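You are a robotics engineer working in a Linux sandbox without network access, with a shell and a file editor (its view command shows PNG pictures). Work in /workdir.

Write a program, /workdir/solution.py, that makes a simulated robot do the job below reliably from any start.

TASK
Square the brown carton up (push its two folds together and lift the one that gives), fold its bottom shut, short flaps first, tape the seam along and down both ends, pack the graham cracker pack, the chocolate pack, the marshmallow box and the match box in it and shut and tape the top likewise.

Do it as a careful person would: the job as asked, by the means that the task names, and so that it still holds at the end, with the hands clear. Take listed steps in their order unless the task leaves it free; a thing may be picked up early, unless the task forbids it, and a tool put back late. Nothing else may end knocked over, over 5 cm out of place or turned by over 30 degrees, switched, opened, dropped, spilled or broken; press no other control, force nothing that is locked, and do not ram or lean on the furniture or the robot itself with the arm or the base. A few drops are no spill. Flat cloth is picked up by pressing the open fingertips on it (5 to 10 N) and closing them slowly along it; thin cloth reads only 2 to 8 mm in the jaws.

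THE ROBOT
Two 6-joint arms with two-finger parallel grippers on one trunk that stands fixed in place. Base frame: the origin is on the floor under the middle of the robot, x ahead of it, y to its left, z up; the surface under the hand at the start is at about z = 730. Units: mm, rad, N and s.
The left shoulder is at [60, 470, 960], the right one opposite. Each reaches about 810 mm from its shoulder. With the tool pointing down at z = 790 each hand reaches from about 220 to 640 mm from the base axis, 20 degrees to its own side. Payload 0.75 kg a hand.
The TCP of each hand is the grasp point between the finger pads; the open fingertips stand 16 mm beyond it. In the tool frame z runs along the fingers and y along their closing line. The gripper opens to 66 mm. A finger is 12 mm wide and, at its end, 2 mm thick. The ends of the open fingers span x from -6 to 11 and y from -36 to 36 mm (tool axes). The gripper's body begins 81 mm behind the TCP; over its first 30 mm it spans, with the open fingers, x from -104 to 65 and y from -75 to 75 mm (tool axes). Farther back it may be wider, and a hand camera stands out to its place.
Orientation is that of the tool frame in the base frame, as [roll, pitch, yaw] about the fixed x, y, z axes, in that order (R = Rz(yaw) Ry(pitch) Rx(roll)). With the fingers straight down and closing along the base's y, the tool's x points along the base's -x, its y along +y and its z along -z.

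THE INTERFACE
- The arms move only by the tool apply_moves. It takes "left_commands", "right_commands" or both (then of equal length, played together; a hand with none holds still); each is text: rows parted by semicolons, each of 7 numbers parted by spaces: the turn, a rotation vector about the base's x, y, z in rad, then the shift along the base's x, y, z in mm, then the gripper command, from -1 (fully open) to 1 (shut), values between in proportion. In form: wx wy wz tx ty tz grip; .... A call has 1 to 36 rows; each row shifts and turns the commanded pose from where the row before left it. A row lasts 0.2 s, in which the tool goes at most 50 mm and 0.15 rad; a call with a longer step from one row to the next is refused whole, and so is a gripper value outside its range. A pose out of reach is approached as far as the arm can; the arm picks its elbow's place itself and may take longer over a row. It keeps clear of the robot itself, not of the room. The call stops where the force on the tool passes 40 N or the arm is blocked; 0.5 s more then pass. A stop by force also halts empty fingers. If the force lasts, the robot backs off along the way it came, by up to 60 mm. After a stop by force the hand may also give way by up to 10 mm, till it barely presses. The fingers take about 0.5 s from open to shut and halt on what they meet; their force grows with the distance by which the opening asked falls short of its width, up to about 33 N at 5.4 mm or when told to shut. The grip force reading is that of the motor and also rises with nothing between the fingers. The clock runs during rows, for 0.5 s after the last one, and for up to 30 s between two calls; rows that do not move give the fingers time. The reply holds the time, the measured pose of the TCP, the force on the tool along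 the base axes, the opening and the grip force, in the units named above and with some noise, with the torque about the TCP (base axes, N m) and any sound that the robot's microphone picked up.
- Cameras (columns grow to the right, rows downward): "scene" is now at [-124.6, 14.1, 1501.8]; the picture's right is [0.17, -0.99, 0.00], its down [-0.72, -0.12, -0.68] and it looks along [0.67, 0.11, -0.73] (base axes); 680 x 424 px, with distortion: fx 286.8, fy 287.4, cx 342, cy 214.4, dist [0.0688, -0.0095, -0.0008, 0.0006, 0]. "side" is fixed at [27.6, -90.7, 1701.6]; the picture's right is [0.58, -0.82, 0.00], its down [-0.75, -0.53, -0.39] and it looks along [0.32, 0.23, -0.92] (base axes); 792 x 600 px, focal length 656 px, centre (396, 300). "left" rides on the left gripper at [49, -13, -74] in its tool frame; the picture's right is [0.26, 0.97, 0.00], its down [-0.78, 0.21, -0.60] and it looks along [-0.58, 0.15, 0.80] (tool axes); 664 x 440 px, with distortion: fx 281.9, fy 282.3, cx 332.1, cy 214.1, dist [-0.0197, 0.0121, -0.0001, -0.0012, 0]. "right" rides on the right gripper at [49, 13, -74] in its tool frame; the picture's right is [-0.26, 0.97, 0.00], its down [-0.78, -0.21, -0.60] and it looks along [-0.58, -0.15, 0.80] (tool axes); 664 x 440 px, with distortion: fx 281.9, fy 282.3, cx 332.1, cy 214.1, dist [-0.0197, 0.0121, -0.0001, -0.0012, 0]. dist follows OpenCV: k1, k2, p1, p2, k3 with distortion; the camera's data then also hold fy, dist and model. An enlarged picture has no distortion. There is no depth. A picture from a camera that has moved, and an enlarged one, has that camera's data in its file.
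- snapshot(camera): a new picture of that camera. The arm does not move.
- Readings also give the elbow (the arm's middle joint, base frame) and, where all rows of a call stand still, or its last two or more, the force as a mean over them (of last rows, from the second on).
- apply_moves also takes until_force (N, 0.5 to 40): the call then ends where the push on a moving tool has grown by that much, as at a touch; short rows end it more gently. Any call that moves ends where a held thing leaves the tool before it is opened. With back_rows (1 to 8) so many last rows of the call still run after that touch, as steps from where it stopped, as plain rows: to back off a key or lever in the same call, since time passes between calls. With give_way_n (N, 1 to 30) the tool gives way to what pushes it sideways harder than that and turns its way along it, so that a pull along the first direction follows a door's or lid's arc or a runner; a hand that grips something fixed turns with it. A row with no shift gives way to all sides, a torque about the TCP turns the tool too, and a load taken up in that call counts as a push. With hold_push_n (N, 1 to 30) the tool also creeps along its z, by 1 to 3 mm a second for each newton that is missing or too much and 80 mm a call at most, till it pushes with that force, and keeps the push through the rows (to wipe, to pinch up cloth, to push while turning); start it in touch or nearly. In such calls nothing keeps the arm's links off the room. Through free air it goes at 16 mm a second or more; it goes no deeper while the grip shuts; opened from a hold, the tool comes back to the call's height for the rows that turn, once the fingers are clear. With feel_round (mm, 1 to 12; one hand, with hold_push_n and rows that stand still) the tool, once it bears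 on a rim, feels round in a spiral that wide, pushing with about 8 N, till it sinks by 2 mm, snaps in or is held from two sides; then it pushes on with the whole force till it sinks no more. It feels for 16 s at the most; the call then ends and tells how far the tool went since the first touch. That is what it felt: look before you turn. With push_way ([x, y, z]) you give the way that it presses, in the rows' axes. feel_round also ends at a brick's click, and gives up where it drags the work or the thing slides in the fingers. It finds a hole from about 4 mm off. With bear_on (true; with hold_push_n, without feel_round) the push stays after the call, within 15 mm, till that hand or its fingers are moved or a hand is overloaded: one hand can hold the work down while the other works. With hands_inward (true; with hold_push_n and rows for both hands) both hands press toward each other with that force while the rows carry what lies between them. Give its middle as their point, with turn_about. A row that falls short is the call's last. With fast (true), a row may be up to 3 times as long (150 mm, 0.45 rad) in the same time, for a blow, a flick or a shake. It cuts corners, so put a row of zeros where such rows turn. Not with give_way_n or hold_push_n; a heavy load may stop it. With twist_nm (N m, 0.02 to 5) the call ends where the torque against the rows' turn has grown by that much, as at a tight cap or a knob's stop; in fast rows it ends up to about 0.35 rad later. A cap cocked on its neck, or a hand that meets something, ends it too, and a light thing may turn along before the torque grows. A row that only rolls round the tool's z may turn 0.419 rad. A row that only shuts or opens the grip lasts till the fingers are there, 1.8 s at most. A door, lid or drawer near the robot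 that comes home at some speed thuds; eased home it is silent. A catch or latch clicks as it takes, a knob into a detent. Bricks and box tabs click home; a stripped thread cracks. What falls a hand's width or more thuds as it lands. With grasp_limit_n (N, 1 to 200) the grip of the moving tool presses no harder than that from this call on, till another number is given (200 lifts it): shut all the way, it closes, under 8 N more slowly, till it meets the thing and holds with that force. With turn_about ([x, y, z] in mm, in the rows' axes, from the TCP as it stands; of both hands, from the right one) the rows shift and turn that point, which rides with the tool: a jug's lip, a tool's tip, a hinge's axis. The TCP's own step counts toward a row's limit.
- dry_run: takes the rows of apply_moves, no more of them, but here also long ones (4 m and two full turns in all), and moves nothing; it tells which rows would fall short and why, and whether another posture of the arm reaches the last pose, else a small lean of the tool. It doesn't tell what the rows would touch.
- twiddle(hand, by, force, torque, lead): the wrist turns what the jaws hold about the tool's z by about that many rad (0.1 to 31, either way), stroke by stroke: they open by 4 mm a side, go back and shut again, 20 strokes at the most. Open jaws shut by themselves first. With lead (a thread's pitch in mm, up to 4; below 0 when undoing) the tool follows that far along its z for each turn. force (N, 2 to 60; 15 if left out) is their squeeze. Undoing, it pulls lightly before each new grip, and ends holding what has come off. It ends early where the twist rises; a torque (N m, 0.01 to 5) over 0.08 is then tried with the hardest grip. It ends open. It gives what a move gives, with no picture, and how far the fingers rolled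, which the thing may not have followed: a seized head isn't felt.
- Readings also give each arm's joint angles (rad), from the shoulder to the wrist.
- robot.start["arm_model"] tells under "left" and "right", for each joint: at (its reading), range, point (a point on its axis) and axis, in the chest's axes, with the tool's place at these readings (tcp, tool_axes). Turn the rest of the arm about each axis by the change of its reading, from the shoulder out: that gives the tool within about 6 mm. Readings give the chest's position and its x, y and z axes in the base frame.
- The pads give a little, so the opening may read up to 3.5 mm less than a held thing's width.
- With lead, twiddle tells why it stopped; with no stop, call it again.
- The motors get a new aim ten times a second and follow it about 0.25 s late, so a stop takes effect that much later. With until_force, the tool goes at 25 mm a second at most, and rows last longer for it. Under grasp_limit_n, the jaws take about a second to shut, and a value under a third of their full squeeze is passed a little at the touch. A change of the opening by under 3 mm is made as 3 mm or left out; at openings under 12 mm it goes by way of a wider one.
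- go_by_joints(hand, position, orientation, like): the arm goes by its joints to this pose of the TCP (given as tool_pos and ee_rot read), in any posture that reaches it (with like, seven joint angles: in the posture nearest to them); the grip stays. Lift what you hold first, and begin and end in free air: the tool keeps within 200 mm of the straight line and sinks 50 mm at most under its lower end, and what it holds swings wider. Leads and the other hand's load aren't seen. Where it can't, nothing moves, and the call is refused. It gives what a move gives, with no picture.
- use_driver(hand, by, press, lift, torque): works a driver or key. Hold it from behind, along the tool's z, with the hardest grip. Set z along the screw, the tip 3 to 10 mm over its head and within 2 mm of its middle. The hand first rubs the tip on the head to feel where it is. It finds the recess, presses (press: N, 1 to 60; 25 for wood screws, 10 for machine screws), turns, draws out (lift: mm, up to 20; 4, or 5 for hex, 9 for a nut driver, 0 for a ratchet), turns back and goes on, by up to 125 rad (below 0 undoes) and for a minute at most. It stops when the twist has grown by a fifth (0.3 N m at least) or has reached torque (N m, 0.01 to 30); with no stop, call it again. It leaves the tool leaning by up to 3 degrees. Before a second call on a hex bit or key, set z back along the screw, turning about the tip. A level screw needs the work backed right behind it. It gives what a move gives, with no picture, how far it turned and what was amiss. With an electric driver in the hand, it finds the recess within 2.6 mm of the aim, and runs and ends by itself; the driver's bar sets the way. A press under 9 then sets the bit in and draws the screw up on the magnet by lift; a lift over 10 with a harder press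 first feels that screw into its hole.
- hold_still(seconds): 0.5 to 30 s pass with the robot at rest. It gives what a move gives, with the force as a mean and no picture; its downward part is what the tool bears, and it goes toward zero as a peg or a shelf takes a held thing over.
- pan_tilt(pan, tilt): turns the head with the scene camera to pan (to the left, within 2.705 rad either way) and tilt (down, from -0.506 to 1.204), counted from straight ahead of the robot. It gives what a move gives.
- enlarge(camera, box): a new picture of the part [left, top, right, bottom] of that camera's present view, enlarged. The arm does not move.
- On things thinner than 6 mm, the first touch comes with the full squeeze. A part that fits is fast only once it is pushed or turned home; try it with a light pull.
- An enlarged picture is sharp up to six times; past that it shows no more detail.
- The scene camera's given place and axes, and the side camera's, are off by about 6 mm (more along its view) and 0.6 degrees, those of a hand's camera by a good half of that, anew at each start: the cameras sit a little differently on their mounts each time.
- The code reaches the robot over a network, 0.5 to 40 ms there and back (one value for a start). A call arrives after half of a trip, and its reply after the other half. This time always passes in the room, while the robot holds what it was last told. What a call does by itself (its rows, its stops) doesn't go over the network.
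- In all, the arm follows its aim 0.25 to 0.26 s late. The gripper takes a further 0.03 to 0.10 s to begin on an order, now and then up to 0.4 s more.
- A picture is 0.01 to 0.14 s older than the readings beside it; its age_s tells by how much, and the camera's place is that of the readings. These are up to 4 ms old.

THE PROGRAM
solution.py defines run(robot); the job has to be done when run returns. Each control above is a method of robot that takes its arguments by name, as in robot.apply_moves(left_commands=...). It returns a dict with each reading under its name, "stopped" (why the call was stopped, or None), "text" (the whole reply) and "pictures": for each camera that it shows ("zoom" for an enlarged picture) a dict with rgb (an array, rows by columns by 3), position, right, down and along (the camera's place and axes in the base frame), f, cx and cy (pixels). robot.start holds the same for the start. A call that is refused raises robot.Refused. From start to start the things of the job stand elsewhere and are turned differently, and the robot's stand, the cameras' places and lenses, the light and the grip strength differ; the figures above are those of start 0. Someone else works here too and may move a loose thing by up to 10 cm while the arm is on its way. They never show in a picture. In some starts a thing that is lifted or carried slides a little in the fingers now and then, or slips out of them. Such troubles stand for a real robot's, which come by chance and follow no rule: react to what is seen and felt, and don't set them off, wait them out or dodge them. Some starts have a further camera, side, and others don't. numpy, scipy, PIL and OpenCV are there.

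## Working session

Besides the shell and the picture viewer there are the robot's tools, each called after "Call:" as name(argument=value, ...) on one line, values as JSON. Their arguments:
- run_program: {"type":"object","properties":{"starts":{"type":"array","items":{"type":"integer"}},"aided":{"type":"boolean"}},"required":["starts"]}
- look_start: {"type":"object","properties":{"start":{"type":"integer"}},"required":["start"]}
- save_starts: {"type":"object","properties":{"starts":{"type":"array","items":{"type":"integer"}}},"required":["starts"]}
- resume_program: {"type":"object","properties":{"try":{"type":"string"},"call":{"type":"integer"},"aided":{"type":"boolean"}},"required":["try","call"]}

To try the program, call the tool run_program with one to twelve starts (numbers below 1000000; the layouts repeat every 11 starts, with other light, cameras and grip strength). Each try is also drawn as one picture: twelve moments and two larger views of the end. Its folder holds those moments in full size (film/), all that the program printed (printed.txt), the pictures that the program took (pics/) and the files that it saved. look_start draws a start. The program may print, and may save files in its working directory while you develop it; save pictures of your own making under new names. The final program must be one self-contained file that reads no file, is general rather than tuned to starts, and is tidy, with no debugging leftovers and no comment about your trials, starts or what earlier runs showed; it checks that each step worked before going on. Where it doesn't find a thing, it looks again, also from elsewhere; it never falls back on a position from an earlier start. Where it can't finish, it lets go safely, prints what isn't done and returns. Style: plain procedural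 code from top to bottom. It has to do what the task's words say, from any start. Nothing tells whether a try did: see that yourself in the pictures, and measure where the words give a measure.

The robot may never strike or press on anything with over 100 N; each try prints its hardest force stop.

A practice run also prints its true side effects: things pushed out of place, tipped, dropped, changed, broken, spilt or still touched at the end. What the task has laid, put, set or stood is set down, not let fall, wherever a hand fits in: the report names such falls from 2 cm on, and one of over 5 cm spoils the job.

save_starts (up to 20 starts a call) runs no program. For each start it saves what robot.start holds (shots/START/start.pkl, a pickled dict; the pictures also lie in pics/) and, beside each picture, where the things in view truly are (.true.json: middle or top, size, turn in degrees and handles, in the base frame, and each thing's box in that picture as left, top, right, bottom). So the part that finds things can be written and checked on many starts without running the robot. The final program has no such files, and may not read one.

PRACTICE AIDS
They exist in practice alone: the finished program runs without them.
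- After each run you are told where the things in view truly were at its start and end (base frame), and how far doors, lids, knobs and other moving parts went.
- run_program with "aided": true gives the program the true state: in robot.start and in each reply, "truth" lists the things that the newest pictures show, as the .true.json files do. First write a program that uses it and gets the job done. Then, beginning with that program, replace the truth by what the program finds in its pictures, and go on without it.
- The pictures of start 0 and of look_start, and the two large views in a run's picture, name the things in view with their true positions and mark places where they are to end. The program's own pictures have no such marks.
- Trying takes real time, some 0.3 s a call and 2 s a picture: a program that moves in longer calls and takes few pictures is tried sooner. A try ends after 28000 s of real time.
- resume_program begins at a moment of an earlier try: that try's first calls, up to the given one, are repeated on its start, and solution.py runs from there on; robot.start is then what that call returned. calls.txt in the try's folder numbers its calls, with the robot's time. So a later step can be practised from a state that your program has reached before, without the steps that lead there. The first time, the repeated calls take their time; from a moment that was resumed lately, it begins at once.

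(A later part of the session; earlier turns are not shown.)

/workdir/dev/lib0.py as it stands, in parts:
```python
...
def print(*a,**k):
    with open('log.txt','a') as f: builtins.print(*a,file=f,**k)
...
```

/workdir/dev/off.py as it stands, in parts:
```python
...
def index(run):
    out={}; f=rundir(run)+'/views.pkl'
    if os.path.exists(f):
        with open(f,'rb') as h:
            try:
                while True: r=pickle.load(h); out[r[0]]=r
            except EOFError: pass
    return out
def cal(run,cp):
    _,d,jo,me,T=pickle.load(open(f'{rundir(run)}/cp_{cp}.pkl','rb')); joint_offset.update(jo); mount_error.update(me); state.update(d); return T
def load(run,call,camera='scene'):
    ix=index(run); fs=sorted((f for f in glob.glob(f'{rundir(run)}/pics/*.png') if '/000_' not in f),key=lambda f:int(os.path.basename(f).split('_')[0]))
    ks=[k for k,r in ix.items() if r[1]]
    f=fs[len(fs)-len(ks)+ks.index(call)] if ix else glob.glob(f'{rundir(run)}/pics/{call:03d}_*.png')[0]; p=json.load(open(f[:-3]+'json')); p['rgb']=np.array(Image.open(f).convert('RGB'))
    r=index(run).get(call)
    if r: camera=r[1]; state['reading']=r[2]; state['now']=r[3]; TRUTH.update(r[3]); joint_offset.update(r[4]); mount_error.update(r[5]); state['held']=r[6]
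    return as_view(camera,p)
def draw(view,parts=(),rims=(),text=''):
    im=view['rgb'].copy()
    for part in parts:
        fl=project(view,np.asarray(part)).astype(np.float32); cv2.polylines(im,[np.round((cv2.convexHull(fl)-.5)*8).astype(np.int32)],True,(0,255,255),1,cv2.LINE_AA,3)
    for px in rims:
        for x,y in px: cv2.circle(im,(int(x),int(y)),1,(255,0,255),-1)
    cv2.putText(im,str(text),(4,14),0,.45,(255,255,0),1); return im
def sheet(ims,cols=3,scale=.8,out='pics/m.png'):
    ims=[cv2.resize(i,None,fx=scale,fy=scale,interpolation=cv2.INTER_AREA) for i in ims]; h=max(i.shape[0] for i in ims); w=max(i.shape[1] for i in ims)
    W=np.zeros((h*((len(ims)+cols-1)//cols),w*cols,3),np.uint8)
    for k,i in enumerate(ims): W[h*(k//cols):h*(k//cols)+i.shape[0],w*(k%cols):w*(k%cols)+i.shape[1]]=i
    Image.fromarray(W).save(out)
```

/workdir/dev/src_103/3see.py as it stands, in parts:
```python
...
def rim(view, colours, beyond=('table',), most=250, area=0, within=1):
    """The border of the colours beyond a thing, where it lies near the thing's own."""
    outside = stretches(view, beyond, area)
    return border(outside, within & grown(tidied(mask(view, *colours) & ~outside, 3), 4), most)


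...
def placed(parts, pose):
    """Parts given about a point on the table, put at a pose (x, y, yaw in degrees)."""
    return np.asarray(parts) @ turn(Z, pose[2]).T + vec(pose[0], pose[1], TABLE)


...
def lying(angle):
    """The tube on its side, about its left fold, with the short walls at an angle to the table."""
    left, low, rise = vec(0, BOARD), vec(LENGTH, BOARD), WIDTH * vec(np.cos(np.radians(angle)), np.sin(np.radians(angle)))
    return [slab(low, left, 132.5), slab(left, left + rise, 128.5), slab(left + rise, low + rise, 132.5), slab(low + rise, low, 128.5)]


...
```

```bash
cd /workdir; cat src/8atape.py src/8drun.py src/9dev.py
```

```text
# ---------------------------------------------------------------- taping

END = LENGTH / 2 + BOARD
WRIST_UNDER = vec(0, 0, 0, -1.8, -0.8, -2.5)


def gun_attitude(yaw, pitch, roll=90):
    return turn(Z, yaw) @ turn(Y, pitch) @ turn(X, roll)


def wielding(roller, attitude):
    """The right hand's pose that puts the gun's roller at a place."""
    place, R = state['held']
    return roller + attitude @ (place - ROLLER), attitude @ R


def rolling(along, height, pitch, aside=0):
    """The right hand's pose with the roller at a place along the seam, and at a height above the shut flaps."""
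    return wielding(on_box(along, aside + state['track'], 2 + height), gun_attitude(state['box'][2], pitch))


def beside():
    return rolling(END + 25, UPENDED - state['rim'], 80, -170)


def on_nose(pose):
    """Poses that roll the gun up from lying at a pose till it stands on its roller, and lift it."""
    poses = []
    for part in np.linspace(0, 1, 11):
        attitude = gun_attitude(pose[2] - (pose[2] + 5) * part, 55 * part, 90 * part)
        height = ROLLER[2] * abs(attitude[2, 2]) + 12 * np.hypot(*attitude[2, :2])
        poses.append(wielding(placed(np.r_[ROLLER[:2], height], pose), attitude))
    return poses + [wielding(vec(520, -350, 800), gun_attitude(-8, 60))]


def take_gun():
    try:
        return take('right', GUN, find_gun(), WORK_GRIP, 22, FULL_SQUEEZE, WRIST_UNDER)
    except Trouble:
        if not parked('right'):
            let_go('right')
            park('right')
        raise


def lift_gun(pose):
    note('   gun', pose, tr('tape gun'))
    need(go('right', on_nose(pose), step=15) and swing('right', beside()), 'the tape gun slipped')
    go('right', rolling(END + 15, max(40, UPENDED - state['rim']), 80, -80), step=20)


def lay_gun():
    p, R = aim('right')
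    state.update(held=WORK_GRIP, track=0)
    roller = p + R @ state['held'][1].T @ (ROLLER - state['held'][0])
    poses = on_nose(GUN_DOCK)[::-1]
    if gap('right') > 15:
        if roller[1] > -320:
            go('right', [raised((p, R), max(0, on_box(0, 0, 25)[2] - roller[2])), beside()])
        swing('right', poses[0], vec(0, 0, 0, -2, -0.8, 0.8))
        go('right', poses[1:], step=15)
    let_go('right')
    park('right')


def sight_gun():
    """Hold the gun over the far end, and see where the carton stands; returns how far the gun has swung in the fingers."""
    need(any(go('right', rolling(END + out, 40, 80), step=12) for out in (5, 15)), 'the tape gun does not come up')
    settle('right', within=2)
    p, R = tip_pose('right')
    view = scene_view(p - 110 * Z, 400)
    band = np.array([[[x, -40, z] for x in range(30, 130, 5)] for z in (-3, 0, 9, 13, 45, 49, 58, 61)], float)

    def match(grip):
        hue, saturation, _ = sample(view, 'hsv', p + (band - grip[0]) @ grip[1] @ R.T).T
        rows = (saturation * (np.abs(hue - 30) < 15)).mean(axis=0)
        return rows[2:6].mean() - rows[[0, 1, 6, 7]].mean()

    swings = np.arange(-14, 14.1, 0.25)
    grips = [(WORK_GRIP[0], turn(Y, swung) @ WORK_GRIP[1]) for swung in swings]
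    scores = np.convolve([match(grip) for grip in grips], np.ones(7) / 7, 'same')
    note('   swung', swings[np.argmax(scores)], 'score', round(100 * scores.max()))
    need(scores.max() > 0.15 and gap('right') > 15, 'the tape gun is not in the hand as it should be')
    state['held'] = grips[np.argmax(scores)]
    find_box()
    gunlog('sighted', False)
    return swings[np.argmax(scores)]


def hold_box(along):
    """Press the carton down with the left hand, behind or before its middle."""
    lean, skew = (42, 40) if along < 0 else (55, 80)
    travel('left', holding_down(along, 70, 0, lean, skew))
    go('left', holding_down(along, 5, 0, lean, skew))
    go('left', holding_down(along, -22, 0, lean, skew), step=6)
    rep('   holding', 'left')


def release_box():
    if not parked('left'):
        shift('left', 70 * Z)
        park('left')


def press_roller(poses, twist):
    """Go through poses till the tape is heard to take or the gun bears a twist; returns the number of the last one."""
    rips = state['rips']
    for k, pose in enumerate(poses):
        need(go('right', pose, step=4), 'the tape gun ran into something')
        if state['rips'] > rips or state['reading']['right_ft_torque'] @ box_axes()[1] / twist > 1:
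            break
    gunlog('press %d' % k, False)
    return k


def tape_far_end(more):
    go('right', [rolling(END + 24, 25, 85), rolling(END + 22, -52, 85)], step=8)
    settle('right', within=2)
    depth = 4 * press_roller([rolling(END - 4 * k, -52, 85) for k in range(11)], -0.7) + 4 + more
    go('right', [rolling(END - depth, height, 85) for height in (-52, -4)], step=4)
    gunlog('up')
    go('right', [rolling(END + 20, -8, 80), rolling(END + 20, 25, 76)], step=8)


def tape_top(more):
    """Roll along the seam; returns how much higher than expected the hand is when the roller bears on the flaps."""
    def at(along, height):
        return rolling(along, height, 72.5 + along / 15)

    rips = state['rips']
    go('right', at(END - 22, 26), step=8)
    settle('right', within=1.5)
    need(creep({'right': -Z}, 36, give=6, step=3), 'the roller does not find the carton')
    level = 22 + (aim('right')[0] - at(END - 22, 26)[0])[2]
    height = level + 1 - more
    gunlog('down %.0f' % height, False)
    go('right', [at(END - 13, height), at(END - 75, height)], step=4)
    gunlog('top')
    state['tacked'] |= state['rips'] > rips
    need(state['tacked'], 'the tape does not take on the flaps')
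    release_box()
    find_box()
    go('right', at(-END - 3, height + 2), step=4)
    gunlog('top')
    go('right', at(-END - 3, 25), step=8)
    return level


def tape_near_end(more, level):
    pitch, onward = (22, 6) if state['rim'] == UPENDED else (26, 3)

    def at(depth, height):
        return rolling(-END - 12 + depth, level + height + 0.9 * depth, pitch)

    go('right', [rolling(-END - 30, 25, 45), rolling(-END - 30, 0, pitch)], step=8)
    hold_box(30)
    go('right', rolling(-END - 22, level - 14, pitch), step=4)
    settle('right', within=2)
    depth = 3 * press_roller([at(3 * k, -14) for k in range(10)], 1.1) + onward + more
    go('right', [at(depth, -14), at(depth, -50)], step=4)
    gunlog('down')
    go('right', [rolling(-END - 30, level - 45, pitch + 3), rolling(-END - 30, 0, 35)], step=6)
    go('right', [rolling(-END - 30, 60, 45), rolling(-END - 30, 60, 60, -120)], step=12)


def bare(view, places):
    """Whether a stretch of the seam is no redder than the card beside it; places are given along it and above the shut flaps."""
    points = np.array([[[on_box(along, middle + aside, 2 + height) for aside in range(-9, 10, 2)] for along, height in places]
                       for middle in (-40, 0, 40)])
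    colours = np.log(10. + sample(view, 'rgb', points))
    right, seam, left = np.median(colours[..., 0] - colours[..., 1], axis=2)
    contrast = seam - np.maximum(left, right)
    note('   tape', np.round(100 * contrast).astype(int))
    return bool(np.any(np.convolve(contrast < 0.022, np.ones(3), 'valid') == 3))


def untaped():
    """Which of the far end, the top and the near end still lack tape."""
    find_box()
    view = scene_view(on_box(-20, 0, 0), 450)
    top = bare(view, [(along, 0) for along in np.arange(-END + 5, END - 4, 4)])
    near = bare(view, [(-END, -depth) for depth in range(6, 56, 4)])
    view = view_from('right', [on_box(END + 100, aside, 110) for aside in (-80, -110, -140)], on_box(END, 0, -30))
    need(view, 'the far end cannot be seen')
    return bare(view, [(END, -depth) for depth in range(6, 56, 4)]), top, near


def lay_strip(more, track, slant):
    """Run the gun up the far end, along the seam and down the near end.

    It goes `more` mm deeper and `track` mm to the left: on the far end `slant` mm more so, on the near end that much less."""
    pose = take_gun()
    state.update(held=WORK_GRIP, track=track)
    try:
        lift_gun(pose)
        go('left', holding_down(-45, -22), step=6)
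        # Pressed on an end, the gun gives sideways, and the more so the more it sags in the fingers.
        slant += 3.5 - 1.1 * np.clip(sight_gun(), -5, 2)
        state['track'] = track + slant
        tape_far_end(more / 2)
        state['track'] = track
        sight_gun()
        level = tape_top(more)
        state['track'] = track - slant
        tape_near_end(more, np.clip(level, -7, 6))
        release_box()
    finally:
        lay_gun()


def tape_seam():
    for way in ((0, 0, 0), (2, 0, 6), (3, 6, 0), (3, -6, 0), (5, 0, 11), (6, 0, 0), (4, 0, -7)):
        try:
            if state['tacked']:
                release_box()
                find_box()
                hold_box(-45)
            lay_strip(*way)
            need(not any(untaped()), 'a part of the seam is bare')
            return
        except Trouble as trouble:
            note('   TROUBLE', repr(trouble), where(trouble)); dlook(w=900, tag='trouble')
            print('Taping again, as %s.' % trouble)
    raise Trouble('the tape does not take all along the seam')


# ---------------------------------------------------------------- the job

def tidy_up():
    withdraw()
    if 'gun home' in state:
        insist(shove_gun, state['gun home'])


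def run(robot):
    job = [('taking stock', survey), ('making room', make_room), ('squaring the carton up', lambda: insist(square)),
           ('standing it up', lambda: insist(stand_up)), ('folding the bottom shut', lambda: insist(fold_flaps)),
           ('taping the bottom', tape_seam), ('turning it over', turn_over), ('packing it', pack),
           ('folding the top shut', lambda: insist(fold_flaps)), ('taping the top', tape_seam)]
    begin(robot)
    try:
        while job:
            job[0][1]()
            del job[0]
        print('The carton is packed, shut and taped.')
    except (Trouble, robot.Refused) as trouble:
        print('Stopped, as %s. Not done: %s.' % (trouble, ', '.join(name for name, _ in job)))
    try:
        tidy_up()
    except (Trouble, robot.Refused) as trouble:
        print('Not done: putting the tape gun back, as %s.' % trouble)


# ---- dev only
import builtins, pickle, time, base64, traceback, zlib
np.set_printoptions(precision=1, suppress=True, linewidth=220)
TRUTH={}; CALLS=[0]; HEARD=[]
def note(*a):
    with open('log.txt','a') as f: builtins.print(*[round(float(x),1) if isinstance(x,(float,np.floating)) else x for x in a],file=f)
class Counting:
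    def __init__(s,r): s.r=r; s.start=r.start; s.Refused=r.Refused
    def __getattr__(s,n):
        def f(**k):
            CALLS[0]+=1; r=getattr(s.r,n)(**k)
            if r.get('pictures'):
                state['now']={t['name']:t for t in r.get('truth',[])}; TRUTH.update(state['now'])
                rd={k:v for k,v in state['reading'].items() if k not in('pictures','text','truth')}
                with open('views.pkl','ab') as f: pickle.dump((CALLS[0],k.get('camera'),rd,state['now'],dict(joint_offset),dict(mount_error),state.get('held')),f)
            for l in r.get('text','').split('\n'):
                if l.startswith('heard'): HEARD.append(l[7:40])
            return r
        return f
def where(e): return ' < '.join(f'{f.name}:{f.lineno}' for f in traceback.extract_tb(e.__traceback__)[:0:-1])
def rep(tag='',*hands):
    note(tag,*[f"{h[0]} tip{tip(h)} err{tip(h)-aim(h)[0]} F{np.round(force(h))} gap{gap(h):.1f}" for h in hands or HANDS],*HEARD); HEARD.clear()
def qs(*hands): note('  q',*[np.round(joints(h),2).tolist() for h in hands or HANDS])
def brief(tag=''):
    o=[]
    for n,t in state.get('now',{}).items():
        n=n.replace('brown carton','')
        if n=='': o.append(f"C{[int(v) for v in t['centre']]} yaw{t['yaw']:g} tilt{t['tilt']:g}")
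        elif 'now' in t and (abs(t['now'])>2 or 'wall' in n) and 'back wall' not in n and not ('right wall' in n and 'brown carton left wall' in state['now']): o.append(f"{''.join(w[0] for w in n.split())}={t['now']:.0f}")
    note('   T',tag,' '.join(o),*HEARD); HEARD.clear()
def tr(name):
    t=next((t for n,t in TRUTH.items() if name in n and ('centre' in t or 'top' in t)),None); return t and (t.get('centre',t.get('top')),t.get('yaw'),t.get('tilt'))
def true_tube():
    t=TRUTH.get('brown carton'); w=state.get('now',{}).get('brown carton left wall') or state.get('now',{}).get('brown carton right wall')
    return t and np.r_[placed(-115*X,(*t['centre'][:2],t['yaw']))[:2],t['yaw'],w['now'] if w else -1,t['tilt']]
def true_box():
    t=state.get('now',{}).get('brown carton inside') or next(({'top':list(np.round(placed(-81.7*Y*np.sign((turn(Z,c['yaw'])@Y)@(vec(*c['centre'])-placed(0*Z,state['box']))),(*c['centre'][:2],c['yaw'])))),'yaw':c['yaw']} for c in [state.get('now',{}).get('brown carton')] if c and 'box' in state),None); f=[(''.join(w[0] for w in n.split()[2:]),round(x['now'])) for n,x in state.get('now',{}).items() if 'now' in x and (abs(x['now'])>2 and 'flap' in n or n.endswith('left wall') or n.endswith('right wall'))]
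    return t and f"{np.array(t['top'][:2])} {(t['yaw']+90)%180-90:.0f} "+' '.join(f'{a}={b}' for a,b in sorted(f))
def true_gun():
    t=next((t for n,t in state.get('now',{}).items() if n.endswith('tape gun') and 'handles' in t),None)
    if not t: return None
    G0=tip_pose('right')[1]@state['held'][1].T; c=vec(*t['centre']); d=vec(*t['handles'][0])-c
    def res(v):
        G=rotation(v)@G0
        return np.r_[G@vec(-94,-18,0)-d,1.0*(np.degrees(np.arccos(G[2,2]))-t['tilt']),np.hypot(*G[:2,0])*(np.degrees(wrap(np.arctan2(G[1,0],G[0,0])-np.radians(t['yaw'])))),v*2]
    G=rotation(least_squares(res,np.zeros(3)).x)@G0
    return c+G@(ROLLER-29*Z),G
def gunlog(tag,look=True):
    if look: state['robot'].snapshot(camera='scene')
    g=true_gun() if look else None; s,w=box_axes(); p,R=tip_pose('right'); G=R@state['held'][1].T; ro=p+G@(ROLLER-state['held'][0])
    B=on_box(0,0,2)
    f=lambda r,G:'%.0f %.0f %.0f p%.0f'%((r-B)@s,(r-B)@w,(r-B)[2],np.degrees(np.arctan2(-G[2,0],G[:,0]@s)))
    note('   ',tag,'read',f(ro,G),'true',g and f(*g),'tq %.2f'%(state['reading']['right_ft_torque']@w),'gap',gap('right'),*HEARD); HEARD.clear()
def dlook(P=(400,-60,830),w=700,tag=''):
    v=scene_view(vec(*P),w); brief(tag); return v
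def checkpoint(name):
    d={k:v for k,v in state.items() if k not in('robot','reading','scene','now','view')}
    if 'scene' in state: d['scene']=dict(state['scene'],hsv=None,rgb=np.zeros(state['scene']['rgb'].shape[:2],bool))
    pickle.dump((CALLS[0],d,joint_offset,mount_error,TRUTH),open(f'cp_{name}.pkl','wb'))
def run(robot):
    robot=Counting(robot); TRUTH.update({t['name']:t for t in robot.start.get('truth',[])})
    if RESUME:
        CALLS[0],d,jo,me,T=pickle.loads(zlib.decompress(base64.b64decode(RESUME))); state.update(d,robot=robot,reading=robot.start); state.setdefault('rips',0); state.setdefault('track',0); state.setdefault('edge',230); isinstance(state.get('long'),dict) and state.update(long=(lambda a:90 if a>60 else -56 if a<-30 else 0)(state['long']['left']),short=87*(state['long']['left']>60)); joint_offset.update(jo); mount_error.update(me); TRUTH.update(T)
    else: begin(robot)
    try:
        for name in STEPS:
            t=time.time(); note('==',name,'call',CALLS[0],'t',state['reading']['t']); eval(name if '(' in name else name+'()'); checkpoint(''.join(c for c in name.replace('insist','') if c.isalnum() or c=='_')+'2'*('(*' in name))
        note('== end call',CALLS[0],'t',state['reading']['t'])
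    except Exception as e:
        note('FAILED',repr(e),' < '.join(f'{f.name}:{f.lineno}' for f in traceback.extract_tb(e.__traceback__)[:0:-1]))
        try: dlook(w=900,tag='failed')
        except Exception: pass
    if BYE: robot.pan_tilt(pan=2.6,tilt=-0.4)
def LOOK(): rep('   mv'); dlook((400,-60,850),700)
```

```bash
cd /workdir; ls runs | tail -14; ls runs/105_start65 | head -30; ls runs/105_start65/pics | sed -n 1,200p | tr '\n' ' '; cat dev/off.py; cat dev/steps.txt; cat dev/build.py
```

```text
104_start62
104_start63
105_start27
105_start56
105_start61
105_start64
105_start65
105_start66
105_start67
105_start68
105_start69
105_start70
105_start71
105_start72
calls.txt
cp_make_room.pkl
cp_survey.pkl
film
film.png
log.txt
pics
printed.txt
solution.py
views.pkl
000_left.json 000_left.png 000_right.json 000_right.png 000_scene.json 000_scene.png 000_side.json 000_side.png 009_scene.json 009_scene.png 010_zoom.json 010_zoom.png 013_zoom.json 013_zoom.png 015_zoom.json 015_zoom.png 018_zoom.json 018_zoom.png 022_zoom.json 022_zoom.png 024_zoom.json 024_zoom.png 027_zoom.json 027_zoom.png 029_zoom.json 029_zoom.png 032_zoom.json 032_zoom.png 034_zoom.json 034_zoom.png 040_zoom.json 040_zoom.png 044_zoom.json 044_zoom.png 047_zoom.json 047_zoom.png 049_zoom.json 049_zoom.png 052_zoom.json 052_zoom.png 055_zoom.json 055_zoom.png 057_zoom.json 057_zoom.png 060_zoom.json 060_zoom.png 062_zoom.json 062_zoom.png 065_zoom.json 065_zoom.png 067_zoom.json 067_zoom.png 071_zoom.json 071_zoom.png 072_zoom.json 072_zoom.png 077_zoom.json 077_zoom.png 085_zoom.json 085_zoom.png 103_zoom.json 103_zoom.png 104_zoom.json 104_zoom.png 105_zoom.json 105_zoom.png 112_zoom.json 112_zoom.png 120_zoom.json 120_zoom.png 133_zoom.json 133_zoom.png 138_zoom.json 138_zoom.png 161_zoom.json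 161_zoom.png 188_zoom.json 188_zoom.png 194_zoom.json 194_zoom.png 200_zoom.json 200_zoom.png 210_zoom.json 210_zoom.png 214_zoom.json 214_zoom.png 220_zoom.json 220_zoom.png 224_zoom.json 224_zoom.png 238_zoom.json 238_zoom.png 252_zoom.json 252_zoom.png 253_zoom.json 253_zoom.png 254_zoom.json 254_zoom.png 255_zoom.json 255_zoom.png 275_zoom.json 275_zoom.png 318_zoom.json 318_zoom.png 319_zoom.json 319_zoom.png 321_zoom.json 321_zoom.png 323_zoom.json 323_zoom.png 325_zoom.json 325_zoom.png 327_zoom.json 327_zoom.png 329_zoom.json 329_zoom.png 331_zoom.json 331_zoom.png # offline access to the pictures of runs
import glob,json,pickle,os,sys,numpy as np
from PIL import Image
os.chdir('/workdir')
exec(''.join(open(f).read() for f in sorted(glob.glob('src/*.py'))))
def note(*a): print(*[round(float(x),1) if isinstance(x,(float,np.floating)) else x for x in a])
def rundir(run): return sorted(glob.glob(f'runs/{run}*'))[0]
def index(run):
    out={}; f=rundir(run)+'/views.pkl'
    if os.path.exists(f):
        with open(f,'rb') as h:
            try:
                while True: r=pickle.load(h); out[r[0]]=r
            except EOFError: pass
    return out
def cal(run,cp):
    _,d,jo,me,T=pickle.load(open(f'{rundir(run)}/cp_{cp}.pkl','rb')); joint_offset.update(jo); mount_error.update(me); state.update(d); return T
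def load(run,call,camera='scene'):
    ix=index(run); fs=sorted((f for f in glob.glob(f'{rundir(run)}/pics/*.png') if '/000_' not in f),key=lambda f:int(os.path.basename(f).split('_')[0]))
    ks=[k for k,r in ix.items() if r[1]]
    f=fs[len(fs)-len(ks)+ks.index(call)] if ix else glob.glob(f'{rundir(run)}/pics/{call:03d}_*.png')[0]; p=json.load(open(f[:-3]+'json')); p['rgb']=np.array(Image.open(f).convert('RGB'))
    r=index(run).get(call)
    if r: camera=r[1]; state['reading']=r[2]; state['now']=r[3]; TRUTH.update(r[3]); joint_offset.update(r[4]); mount_error.update(r[5]); state['held']=r[6]
    return as_view(camera,p)
def draw(view,parts=(),rims=(),text=''):
    im=view['rgb'].copy()
    for part in parts:
        fl=project(view,np.asarray(part)).astype(np.float32); cv2.polylines(im,[np.round((cv2.convexHull(fl)-.5)*8).astype(np.int32)],True,(0,255,255),1,cv2.LINE_AA,3)
    for px in rims:
        for x,y in px: cv2.circle(im,(int(x),int(y)),1,(255,0,255),-1)
    cv2.putText(im,str(text),(4,14),0,.45,(255,255,0),1); return im
def sheet(ims,cols=3,scale=.8,out='pics/m.png'):
    ims=[cv2.resize(i,None,fx=scale,fy=scale,interpolation=cv2.INTER_AREA) for i in ims]; h=max(i.shape[0] for i in ims); w=max(i.shape[1] for i in ims)
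    W=np.zeros((h*((len(ims)+cols-1)//cols),w*cols,3),np.uint8)
    for k,i in enumerate(ims): W[h*(k//cols):h*(k//cols)+i.shape[0],w*(k%cols):w*(k%cols)+i.shape[1]]=i
    Image.fromarray(W).save(out)
survey make_room insist(square) insist(stand_up) insist(fold_flaps) tape_seam turn_over pack insist(*[fold_flaps]) tape_seam(*[]) tidy_up
#!/usr/bin/env python3
# build.py [-r RUN CHECKPOINT] [-x extra.py] [-k] step step ...
import sys,glob,pickle,base64,zlib,py_compile,os
os.chdir('/workdir'); a=sys.argv[1:]; res='None'; extra=''; bye=True
while a and a[0][0]=='-':
    if a[0]=='-r':
        run=glob.glob(f'runs/{a[1]}*')[0]; b=open(f'{run}/cp_{a[2]}.pkl','rb').read(); res=repr(base64.b64encode(zlib.compress(b)).decode()); print('resume',run[5:],'call',pickle.loads(b)[0]); a=a[3:]
    elif a[0]=='-x': extra+=open(a[1]).read(); a=a[2:]
    elif a[0]=='-k': bye=False; a=a[1:]
if len(a)==1 and ':' in a[0]:
    allsteps=open('dev/steps.txt').read().split(); i,j=a[0].split(':'); a=allsteps[allsteps.index(i) if i else 0:allsteps.index(j)+1 if j else None]
open('solution.py','w').write(''.join(open(f).read() for f in sorted(glob.glob('src/*.py')))+extra+f'\nSTEPS={a!r}\nBYE={bye}\nRESUME={res}\n')
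py_compile.compile('solution.py',doraise=True)
```

```bash
cd /workdir; grep -n "squar" runs/105_start65/log.txt | head; sed -n '/== insist(square)/,$p' runs/105_start65/log.txt | cut -c1-220 | head -60; echo; sed -n '/== tape_seam/,$p' runs/105_start66/log.txt | cut -c1-220 | head -40
```

```text
47:== insist(square) call 221 t 320.1
60:   TROUBLE Trouble('the carton is not where it was') need:118 < find_tube:1037 < square:1126
63:   TROUBLE Trouble('a pose is out of reach') need:118 < travel:410 < drag:1055 < square:1109
66:   TROUBLE Trouble('a pose is out of reach') need:118 < travel:410 < drag:1055 < square:1109
69:FAILED Trouble('a pose is out of reach') need:118 < travel:410 < drag:1055 < square:1109 < insist:696 < <module>:1
== insist(square) call 221 t 320.1
   flat [463.8 128.4 -90.4] [460. 125. -90.  -1.   0.]
   on it l tip[464.7  90.  739.1] err[ 1.2 -3.4  7.1] F[-8.  7. 10.] gap0.0 r tip[ 461.6 -196.   741.7] err[0.  0.6 7.7] F[-12.  -8.  19.] gap0.0
   dragged l tip[385.1  17.8 739.1] err[ 8.1 -1.9 11.1] F[ 7. -5.  3.] gap0.0 r tip[ 388.3 -269.5  742.8] err[11.3  3.7 11.6] F[7. 2. 5.] gap0.0
   flat [383.7  60.9 -88.7] [383.  56. -89.  -1.   0.]
   table l tip[386.3  80.3 730.4] err[ 3.1 -1.6  4.4] F[-5.  4.  7.] gap0.0 r tip[ 395.  -316.   743.9] err[ 3.  -1.   5.9] F[-12.  -9.  24.] gap65.5
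   folds l tip[386.7  80.2 730.6] err[ 3.5 -1.7  4.6] F[-4.  6. 10.] gap0.0 r tip[ 394.1 -291.   752.8] err[ 2.8 -5.9 -1.1] F[-6. -9.  5.] gap66.1
   height 8.9 span 401.2
   24 l tip[391.4  79.3 730.8] err[7.9 8.4 4.8] F[0. 9. 4.] gap0.0 r tip[ 400.  -280.9  805.4] err[  6.5 -16.5  -1.2] F[ -1. -16.   2.] gap66.1
   span -6.3
   90 l tip[390.   82.9 731.3] err[6.7 6.  1.9] F[-0.  8. 10.] gap0.0 r tip[ 395.8 -127.9  908.2] err[ 5.2  3.1 18.1] F[-3. -3. 18.] gap64.4
   135 l tip[382.7 254.5 946. ] err[ 3.3  2.6 -0. ] F[ 1. -1. -2.] gap0.0 r tip[391.1 -17.6 862.4] err[ 3.   0.8 10.2] F[-5. -9. 12.] gap65.5
   tube [378.7  86.9 -88.3  89.1] [1.9 6.8 0.6 2.4] 86 214 true [384.  75. -90.  -1.   0.]
   TROUBLE Trouble('the carton is not where it was') need:118 < find_tube:1037 < square:1126
   T trouble C[384, -40, 732] yaw-90 tilt0
   flat [ 685.8  -20.8 -179.2] [384.  75. -90.  -1.   0.]
   TROUBLE Trouble('a pose is out of reach') need:118 < travel:410 < drag:1055 < square:1109
   T trouble C[384, -40, 732] yaw-90 tilt0
   flat [ 685.8  -20.8 -179.2] [384.  75. -90.  -1.   0.]
   TROUBLE Trouble('a pose is out of reach') need:118 < travel:410 < drag:1055 < square:1109
   T trouble C[384, -40, 732] yaw-90 tilt0
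   flat [ 685.7  -20.8 -179.2] [384.  75. -90.  -1.   0.]
FAILED Trouble('a pose is out of reach') need:118 < travel:410 < drag:1055 < square:1109 < insist:696 < <module>:1
   T failed C[384, -40, 732] yaw-90 tilt0

== tape_seam call 286 t 498.6
   locate scene red [ 467.2 -458.4   56.9] [0.5 0.5 0.4] 424 [93.  1.  0.]
   locate right red [ 472.4 -454.3   54.7] [0.4 0.4 0.2] 285 [79.  1.  1.]
   locate right red [ 472.1 -455.2   54.9] [0.4 0.3 0.1] 298 [83.  0.  1.]
   took r tip[ 452.4 -513.5  746.3] err[0.2 1.1 1.3] F[ 3. -2.  0.] gap21.8
   gun [ 472.1 -455.2   54.9] ([462.0, -465.0, 759.0], 55.0, 0)
   STOP stopped in row 5 (right hand): the held thing left the tool; the commanded pose is now the measured one [[0.02, -0.07, 2.05, -1.53, -0.54, 0.38]]
   TROUBLE Trouble('the tape gun slipped') need:118 < lift_gun:1422 < lay_strip:1569
   T trouble C[375, -55, 861] yaw168 tilt90 rbf=90 fbf=90 bbf=90 lbf=90 lw=90 ftf=-3 btf=5
   TROUBLE Trouble('the tape gun is not in sight') find_gun:821 < take_gun:1412 < lay_strip:1566
   T trouble C[375, -55, 861] yaw168 tilt90 rbf=90 fbf=89 bbf=89 lbf=90 lw=90 ftf=-3 btf=5
   TROUBLE Trouble('the tape gun is not in sight') find_gun:821 < take_gun:1412 < lay_strip:1566
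   T trouble C[375, -55, 861] yaw168 tilt90 rbf=90 fbf=89 bbf=89 lbf=90 lw=90 ftf=-3 btf=5
   TROUBLE Trouble('the tape gun is not in sight') find_gun:821 < take_gun:1412 < lay_strip:1566
   T trouble C[375, -55, 861] yaw168 tilt90 rbf=90 fbf=89 bbf=89 lbf=90 lw=90 ftf=-3 btf=5
   TROUBLE Trouble('the tape gun is not in sight') find_gun:821 < take_gun:1412 < lay_strip:1566
   T trouble C[376, -55, 861] yaw168 tilt90 rbf=90 fbf=89 bbf=89 lbf=90 lw=90 ftf=-3 btf=5
   TROUBLE Trouble('the tape gun is not in sight') find_gun:821 < take_gun:1412 < lay_strip:1566
   T trouble C[376, -55, 861] yaw168 tilt90 rbf=90 fbf=89 bbf=89 lbf=90 lw=90 ftf=-3 btf=5
   TROUBLE Trouble('the tape gun is not in sight') find_gun:821 < take_gun:1412 < lay_strip:1566
   T trouble C[376, -55, 861] yaw168 tilt90 rbf=90 fbf=89 bbf=89 lbf=90 lw=90 ftf=-3 btf=5
FAILED Trouble('the tape does not take all along the seam') tape_seam:1598 < <module>:1
   T failed C[376, -55, 861] yaw168 tilt90 rbf=90 fbf=89 bbf=89 lbf=90 lw=90 ftf=-3 btf=5
```

```bash
cd /workdir; cat > /tmp/v.py <<'E'
exec(open('/workdir/dev/off.py').read())
ix=index('105_start65'); print([(k,r[1]) for k,r in ix.items()][-16:])
cal('105_start65','make_room')
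v=load('105_start65',280)
px,o=rim(v,('card',),('table','paper'))
a=draw(v,placed(lying(89.1),(378.7,86.9,-88.3)),[px],'fit')
b=draw(v,placed(lying(92.5),(384,75,-90)),[px],'true')
ix=index('105_start66'); ks=[(k,r[1]) for k,r in ix.items()]; print(ks[-36:])
cal('105_start66','fold_flaps')
c=load('105_start66',327); d=load('105_start66',331)
sheet([a,b,c['rgb'],d['rgb']],2,1)
E
python3 -W ignore /tmp/v.py
```

```text
[(189, 'left'), (193, 'left'), (206, 'left'), (219, 'scene'), (220, 'scene'), (221, 'scene'), (222, 'scene'), (240, 'scene'), (280, 'scene'), (281, 'scene'), (283, 'scene'), (285, 'scene'), (287, 'scene'), (289, 'scene'), (291, 'scene'), (293, 'scene')]
[(234, 'scene'), (235, 'scene'), (239, 'scene'), (251, 'scene'), (263, 'scene'), (267, 'scene'), (286, 'scene'), (287, 'scene'), (296, 'right'), (303, 'right'), (327, 'scene'), (328, 'scene'), (329, 'scene'), (331, 'right'), (333, 'scene'), (334, 'scene'), (335, 'scene'), (337, 'right'), (339, 'scene'), (340, 'scene'), (341, 'scene'), (343, 'right'), (345, 'scene'), (346, 'scene'), (347, 'scene'), (349, 'right'), (351, 'scene'), (352, 'scene'), (353, 'scene'), (355, 'right'), (357, 'scene'), (358, 'scene'), (359, 'scene'), (361, 'right'), (363, 'scene'), (364, 'scene')]
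```

View /workdir/pics/m.png

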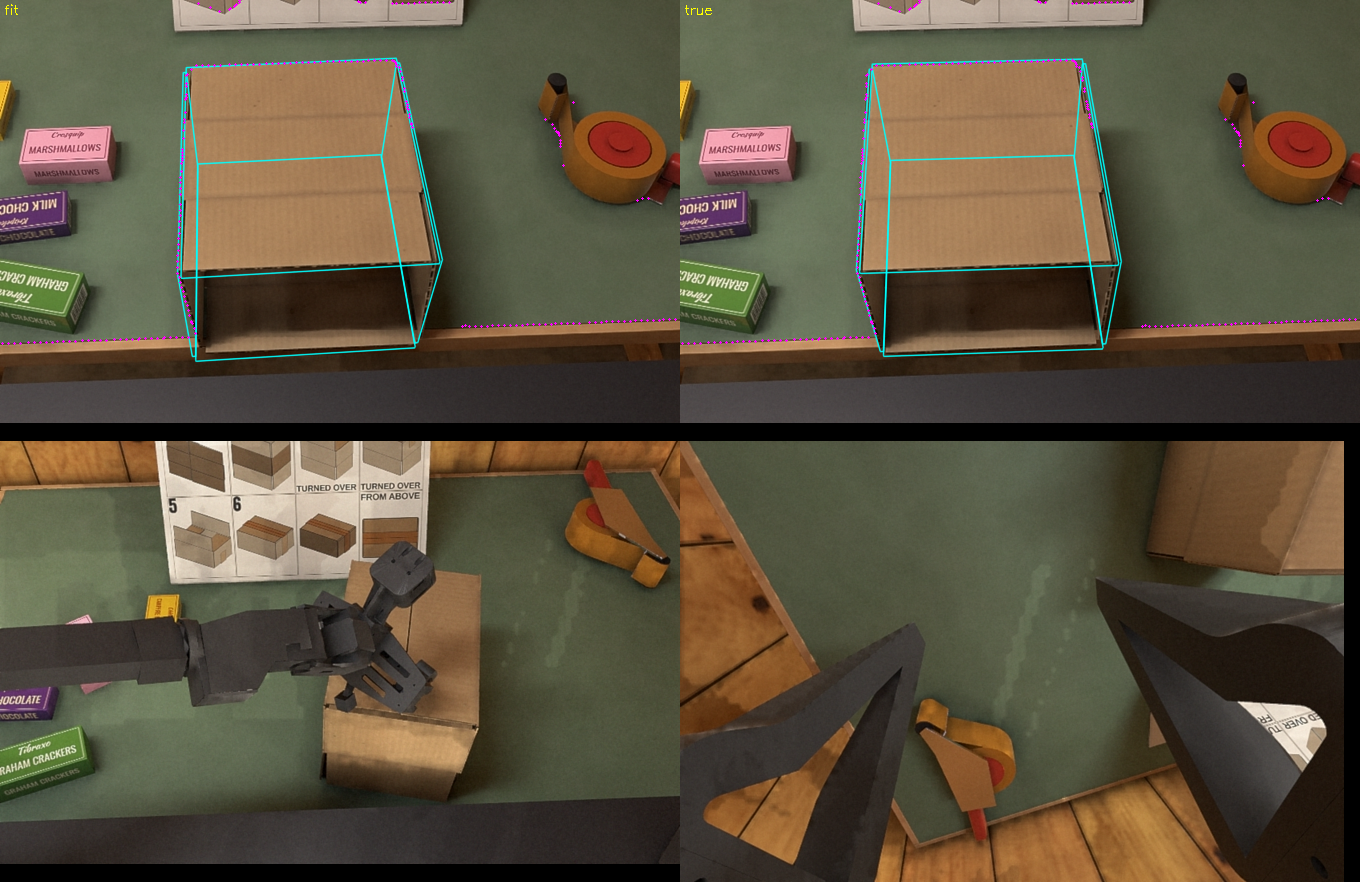

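```bash
cd /workdir; cat src/7flaps.py src/8bturn.py src/8cpack.py
```

```text
# ---------------------------------------------------------------- folding the flaps

# Height of the upper long flaps' creases above the table; the short flaps' lie a little lower.
UPENDED, UPRIGHT, STEP = 182., 103., 4.
# Poses of the standing carton: its middle, and the yaw of its seam.
FLAP_STATION = vec(372, -45, -45)
TAPE_STATION = {UPENDED: vec(365, -120, -12), UPRIGHT: vec(400, -115, -12)}


def standing(rim_height, short, long):
    """The standing carton, with its upper flaps bent inward by these angles."""
    parts = [block(vec(LENGTH + 2 * BOARD, WIDTH + 2 * BOARD, rim_height - 6))]
    for yaw, angle in ((0, short), (180, short), (-90, long), (90, long)):
        reach, half, crease = (WIDTH / 2, LENGTH / 2 - 2, rim_height - 2) if yaw % 180 else (LENGTH / 2, WIDTH / 2 - 3, rim_height - 6)
        end = (-reach + FLAP * np.sin(np.radians(angle)), crease + FLAP * np.cos(np.radians(angle)))
        parts.append(np.array(slab((-reach, crease), end, half)) @ turn(Z, yaw).T)
    return parts


def stands(**news):
    """Note the standing carton's pose (box), its rim's height, or how far its short or long flaps are bent inward."""
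    state.update(news)
    flare = FLAP * np.sin(np.radians(max(0, -state['long'])))
    size = vec(LENGTH / 2 + 5, WIDTH / 2 + 5 + flare, state['rim'] + 5 + FLAP * (state['long'] < 80))
    state['bulk'] = placed(0 * Z, state['box']), box_axes()[0], size


def fit_carton(view, shapes, yaws=(0,)):
    """Which of these shapes the carton has in a view, and its pose; None if none of them fits."""
    rims = [(view, 0, *rim(view, ('card',), ('table', 'paper'), most=500))]
    fits = [(*fit_outlines(rims, lambda pose: [placed(parts, pose)], state['box'] + yaw * Z, (20, 20, 8), (gate, 25, 10, 5, 3)), k)
            for k, parts in enumerate(shapes) for yaw in yaws for gate in (30, 110)]
    pose, doubt, count, shape = max(fits, key=lambda fit: fit[2])
    empty = share(view, placed(shapes[shape], pose), 'table')
    note('   box', view['camera'], pose, doubt, [fit[2] for fit in fits], len(rims[0][2]), round(100 * empty), 'true', true_box())
    return (shape, pose) if count > 60 and empty < 0.1 and doubt.max() < 3 else None


def see_carton(shapes, height):
    """Look for the carton, first as it last stood, then turned any way."""
    for view in looks(placed(height * Z, state['box']), 680):
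        found = fit_carton(view, shapes)
        if not found or np.abs(found[1] - state['box']).max() > 15:
            found = fit_carton(view, shapes, range(-60, 91, 30))
        if found:
            return found
    raise Trouble('the carton is not in sight')


def box_parts():
    return standing(state['rim'], state['short'], state['long'])


def find_box():
    """Look where the carton stands now."""
    stands(box=see_carton([box_parts()], state['rim'] - 20)[1])


def expect_box():
    """With the hands at the ready, see that nobody has moved the carton meanwhile."""
    found = fit_carton(scene_view(on_box(0, 0, -20), 680), [box_parts()])
    need(not found or np.abs(found[1] - state['box']).max() < 15, 'the carton has been moved')


def on_box(x, y, z):
    """A point given along the seam, to its left and above the rim."""
    return placed(vec(x, y, state['rim'] + z), state['box'])


def box_axes():
    return turn(Z, state['box'][2]) @ X, turn(Z, state['box'][2]) @ Y


def pushing(toward, lean):
    """Tool orientation that leans on the fingers' edge, the tips ahead and the camera below."""
    return edgewise(unit(toward), lean) @ turn(Z, 180)


def on_flap(crease, inward, angle, radius, off, R):
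    """The pose of shut fingers that touch the outer face of a flap, bent inward by an angle."""
    along = np.sin(np.radians(angle)) * inward + np.cos(np.radians(angle)) * Z
    outer = np.sin(np.radians(angle)) * Z - np.cos(np.radians(angle)) * inward
    return crease + radius * along + (2 + off + 5.5 * abs(R[:, 0] @ outer) + 2 * abs(R[:, 1] @ outer)) * outer, R


def fold_short():
    """Bend both short flaps far into the carton, for long enough that they rest level."""
    seam, _ = box_axes()

    def at(angle, off=0):
        # The hands lean far, which keeps their bodies out from between the long flaps.
        radius, lean = np.clip(85 - angle / 1.5, 42, 55), np.clip(167 - angle, 25, 48)
        return {hand: on_flap(on_box(-113 * SIDE[hand], 0, -STEP), SIDE[hand] * seam, angle, radius, off, pushing(SIDE[hand] * seam, lean))
                for hand in HANDS}

    jaws(0, 0)
    for hand in HANDS:
        travel(hand, at(0, off=30)[hand])
    expect_box()
    move(**at(0, off=20), step=15)
    settle(*HANDS)
    bent = move(**together([at(angle) for angle in range(0, 166, 15)]), step=8) and all(lag(hand)[2] > -20 for hand in HANDS)
    rep('   bent')
    state['robot'].hold_still(seconds=12)
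    move(**together([at(angle) for angle in range(140, 50, -20)]), step=10)
    move(**{hand: raised(aim(hand), 90) for hand in HANDS})
    stands(short=87)
    park(*HANDS)
    need(bent, 'a short flap did not go down')


def bring_box(goal):
    """Take the carton by its right long flap to a pose, unless it stands there."""
    for _ in range(4):
        find_box()
        start, lift = state['box'], 25 if state['rim'] == UPENDED else 2
        if np.all(np.abs(start - goal) < (9, 9, 5)):
            return
        bent = turn(X, -state['long'])
        R = bent @ turn(Y, -0.55 * state['long']) @ DOWN

        def at(part, radius=48, height=0):
            pose = start + (goal - start) * part
            return placed(vec(0, -WIDTH / 2 - BOARD / 2, state['rim'] + height) + radius * bent @ Z, pose), turn(Z, pose[2]) @ R

        jaws(right=56)
        travel('right', at(0, 115))
        go('right', at(0), step=15)
        settle('right')
        jaws(right=0)
        rep('   pinched', 'right')
        need(gap('right') > 0.5, 'the fingers missed the flap')
        go('right', [at(part, height=lift) for part in np.linspace(0, 1, 4)], step=12)
        go('right', at(1), step=6)
        settle('right', within=2)
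        jaws(right=40)
        go('right', at(1, 125), step=15)
        stands(box=goal)
        park('right')
    raise Trouble('the carton does not stay where it is put')


def holding_down(along, height, aside=0, lean=42, skew=40):
    """The pose of the open left hand across the seam, at a height above the shut flaps."""
    return on_box(along, aside, 6.5 + height), pushing(turn(Z, -skew) @ box_axes()[0], lean)


def fold_long():
    """Fold both long flaps, and leave the left hand holding them down."""
    seam, side = box_axes()
    attitude = {'left': pushing(0.3 * seam - side, 48), 'right': pushing(side - 0.2 * seam, 48)}

    def at(angle, off=-6, radius=62):
        return {hand: on_flap(on_box(15, 81.5 * SIDE[hand], 0), -SIDE[hand] * side, angle, radius, off, attitude[hand]) for hand in HANDS}

    first = state['long'] - 20
    jaws(0, 0)
    for hand in HANDS:
        travel(hand, raised(at(first, 5, 105)[hand], 40))
    expect_box()
    move(**together([at(first, 5, 105), at(first, 5)]), step=15)
    settle(*HANDS)
    for angle in np.linspace(first, 30, 7)[1:]:
        move(**at(angle), step=8)
        if any(np.linalg.norm(lag(hand)) > 18 for hand in HANDS):
            rep('   jam')
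            move(**at(first, 5), step=8)
            raise Trouble('the long flaps jam')
    rep('   30')
    move(**together([at(angle) for angle in (45, 60, 75, 90)]), step=8)
    rep('   90')
    state['robot'].hold_still(seconds=10)
    stands(long=52)
    go('left', [at(angle, 0)['left'] for angle in (80, 60, 40)], step=15)
    state['left']['gap'] = 66
    go('left', holding_down(-45, 75, 25))
    go('left', [holding_down(-45, height, aside) for height, aside in ((45, 14), (22, 6), (0, 0), (-20, 0))], step=8)
    p, R = aim('right')
    go('right', [(p + 25 * Z, R), (p + 70 * Z - 70 * side, R)], step=15)
    stands(long=90, tacked=False)
    park('right')
    rep('   held', 'left'); dlook(on_box(0, 0, 0), 500, 'held')


def fold_flaps():
    station = TAPE_STATION[state['rim']]
    if state['long'] <= 0:
        bring_box(FLAP_STATION)
        fold_short()
        bring_box(np.r_[np.clip(state['edge'] + 100, station[0], 400), station[1:]])
    else:
        find_box()
    fold_long()


# ---------------------------------------------------------------- turning the carton over

ON_END_STATION, UPRIGHT_STATION = vec(375, -15, 0), vec(375, -35, -5)
FLARE = -56.


def on_end():
    """Get clear, and see whether the carton stands on one end, with its mouth toward the robot."""
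    park(*HANDS)
    parts = standing(UPRIGHT, 0, 0)
    tipped, pose = see_carton([parts, [np.asarray(part) @ turn(Y, -90).T + vec(90, 0, END) for part in parts]], 110)
    stands(box=pose)
    if tipped:
        state['bulk'] = *state['bulk'][:2], vec(95, WIDTH / 2 + 5, 2 * END)
    return tipped


def tip_over():
    """Clamp the long walls near one end between the backs of the shut fingers, and lift: the carton swings onto the other end."""
    if on_end():
        return
    start = np.r_[placed(-75 * X, state['box'])[:2], state['box'][2]]

    def clamping(part, half, clearance=0):
        pose, angle = start + (ON_END_STATION + 30 * X - start) * part, np.pi / 2 * part
        side = turn(Z, pose[2]) @ Y
        back = turn(side, 82 * part - 42) @ Z
        height = (UPENDED - 58) * np.cos(angle) + (END + 75) * np.sin(angle) + clearance
        return {hand: (placed(vec(0, SIDE[hand] * half, height), pose), frame(-back - 0.445 * SIDE[hand] * side, -side)) for hand in HANDS}

    def excess():
        return (lag('right') - lag('left')) @ unit(aim('left')[0] - aim('right')[0]) - 14

    jaws(0, 0)
    for hand in HANDS:
        travel(hand, clamping(0, 130)[hand])
    expect_box()
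    move(**clamping(0, 98), step=15)
    settle(*HANDS)
    half = 94
    while excess() < 0:
        half -= 2
        need(half > 66 and move(**clamping(0, half), step=4), 'the hands do not get hold of the carton')
    for part in np.linspace(0, 1, 7)[1:]:
        move(**clamping(part, half, 16), step=12)
        note('   part', part, half, excess())
        need(excess() > -10, 'the carton slipped from the hands')
        half += np.clip(excess(), -6, 6) / 2
    move(**clamping(1, half, -4), step=4)
    move(**together([clamping(1, 105), clamping(1, 135)]), step=8)
    stands(box=ON_END_STATION)
    state['bulk'] = *state['bulk'][:2], vec(95, WIDTH / 2 + 5, 2 * END)
    need(on_end(), 'the carton did not tip over')


def set_upright():
    """Pinch the right long flap of the carton on end, and lift: the carton swings onto its bottom."""
    if not on_end():
        return
    start = np.r_[placed(-60 * X, state['box'])[:2], state['box'][2]]

    def pinching(part, clearance=0, off=0):
        pose, angle = start + (UPRIGHT_STATION + 25 * X - start) * part, np.pi / 2 * part
        R = turn(Z, pose[2]) @ turn(Y, 90 * part - 68) @ DOWN
        height = (END + 25) * np.cos(angle) + 153 * np.sin(angle) + clearance
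        return placed(vec(0, -WIDTH / 2 - BOARD / 2, height), pose) - off * R[:, 2], R

    jaws(right=56)
    travel('right', pinching(0, off=65))
    go('right', pinching(0), step=15)
    settle('right')
    jaws(right=0)
    rep('   pinched', 'right')
    need(gap('right') > 0.5, 'the fingers missed the flap')
    go('right', [pinching(part, 25) for part in np.linspace(0, 1, 5)[1:]], step=12)
    go('right', pinching(1), step=6)
    rep('   upright', 'right')
    jaws(right=40)
    go('right', pinching(1, off=70), step=15)
    stands(box=UPRIGHT_STATION)
    need(not on_end(), 'the carton did not come upright')


def turn_over():
    insist(tip_over)
    insist(set_upright)
    stands(rim=UPRIGHT, short=0, long=0)


def flare():
    """Bend both long flaps outward for good, to make room for the hand."""
    bring_box(PACKING_STATION)

    def at(angle, radius=55):
        reach, rise = radius * np.sin(np.radians(angle)), radius * np.cos(np.radians(angle))
        return {hand: (on_box(0, SIDE[hand] * (WIDTH / 2 + 33 + reach), rise), turn(Z, state['box'][2]) @ DOWN) for hand in HANDS}

    jaws(66, 66)
    for hand in HANDS:
        travel(hand, raised(at(-25)[hand], 60))
    expect_box()
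    move(**at(-25), step=15)
    settle(*HANDS)
    move(**together([at(angle) for angle in (0, 15, 30, 45, 60, 75, 92)]), step=8)
    rep('   flared')
    state['robot'].hold_still(seconds=10)
    move(**together([at(angle) for angle in (75, 60, 45, 30)]), step=10)
    move(**{hand: raised(aim(hand), 70) for hand in HANDS})
    stands(long=FLARE)
    park(*HANDS)


# ---------------------------------------------------------------- packing

# Each pack's place along the seam and the height of its bed. They lie across the seam: the low ones at the ends,
# where the short flaps dip, and the tall ones stacked between.
STOWAGE = {'chocolate pack': (-70, 7), 'match box': (70, 7), 'graham cracker pack': (0, 4), 'marshmallow box': (0, 44)}


def way_in(name, pose, grip, about_face):
    """The left hand's poses from a pack on the table to its place; at the ends the hand leans away from the wall."""
    along, bed = STOWAGE[name]
    lean = -20 * np.sign(along)
    attitude = turn(Z, state['box'][2]) @ turn(Y, lean) @ turn(Z, about_face)
    R = attitude @ grip[1]
    aside = 5 * np.sign(R[:, 0] @ box_axes()[1])
    rest = bed + 4 + PACKS[name][1][1] / 2 * abs(np.sin(np.radians(lean))) - state['rim']
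    halfway = (pose + np.r_[on_box(along, 190, 0)[:2], state['box'][2] + about_face]) / 2
    return [gripping(pose, grip, 175), gripping(halfway, grip, 175)] + [
        (on_box(along, y, z) + attitude @ grip[0], R) for y, z in ((190, 100), (70, 100), (aside, 15), (aside, rest + 15), (aside, rest))]


def stow(name):
    colour, size = PACKS[name]
    pose = fetch(name)
    bring_box(PACKING_STATION)
    options = []
    for grip in packing_grips(pose, size):
        for about_face in (90, -90, 270, -270):
            start = posture('left', gripping(pose, grip))
            planned = plan({'left': way_in(name, pose, grip, about_face)}, 30, {'left': start})
            if planned:
                options.append((abs(planned['left'][-1][5] - start[5]), grip, about_face))
    need(options, 'there is no way into the carton for the ' + name)
    _, grip, about_face = min(options, key=lambda option: option[0])
    pose = take('left', pack_model(name), pose, grip, size[1], PACK_SQUEEZE)
    note('   pose', pose, tr(name), about_face, grip[1][0, 0])
    found = fit_carton(scene_view(on_box(0, 0, -20), 680), [box_parts()])
    if found and np.abs(found[1] - state['box']).max() > 5:
        stands(box=found[1])
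    way = way_in(name, pose, grip, about_face)
    carry(name, grip, way)
    *_, over, mouth, _, rest = way
    rep('   down', 'left')
    jaws(left=66, grasp_limit_n=FULL_SQUEEZE)
    go('left', raised(rest, 30), step=5)
    go('left', raised(rest, 65), step=12)
    go('left', mouth, step=20)
    (along, bed), box = STOWAGE[name], state['box']
    seen = share(hand_view('left'), placed([block(size) + bed * Z], np.r_[on_box(along, 0, 0)[:2], box[2] + 90]), colour)
    note('   lies', CALLS[0], name, round(100 * seen), tr(name))
    go('left', over, step=20)
    park('left')
    find_box()
    need(seen > 0.03 and np.abs(state['box'] - box).max() < 50, 'the %s is not in the carton' % name)


def centre(name):
    """See that the top pack lies midway between the short flaps, which have to pass it."""
    colour, size = PACKS[name]
    bed = STOWAGE[name][1] * Z
    model = [((colour,), ('inside',), [block(size) + bed])]
    for _ in range(4):
        find_box()
        goal, seam = state['box'] + 90 * Z, box_axes()[0]
        seen = next((pose for pose in (locate(model, view, goal) for view in looks(on_box(0, 0, -20), 680)) if pose is not None), None)
        need(seen is not None, 'the %s is not on the stack' % name)
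        note('   off', seen - goal, tr(name))
        if np.abs((placed(block(size), seen) - on_box(0, 0, 0)) @ seam).max() < size[1] / 2 + 6:
            return
        grip = max(((place + bed, R) for place, R in pack_grips(seen, size)), key=lambda grip: ease('left', gripping(seen, grip)))
        pose = take('left', model, seen, grip, size[1], PACK_SQUEEZE)
        go('left', [gripping(pose, grip, 5), gripping(pose + goal - seen, grip, 5), gripping(pose + goal - seen, grip, 2)], step=4)
        settle('left')
        let_go('left')
        park('left')
    raise Trouble('the %s does not stay in the middle' % name)


def pack():
    insist(flare)
    for name in STOWAGE:
        insist(stow, name)
    insist(centre, name)
```

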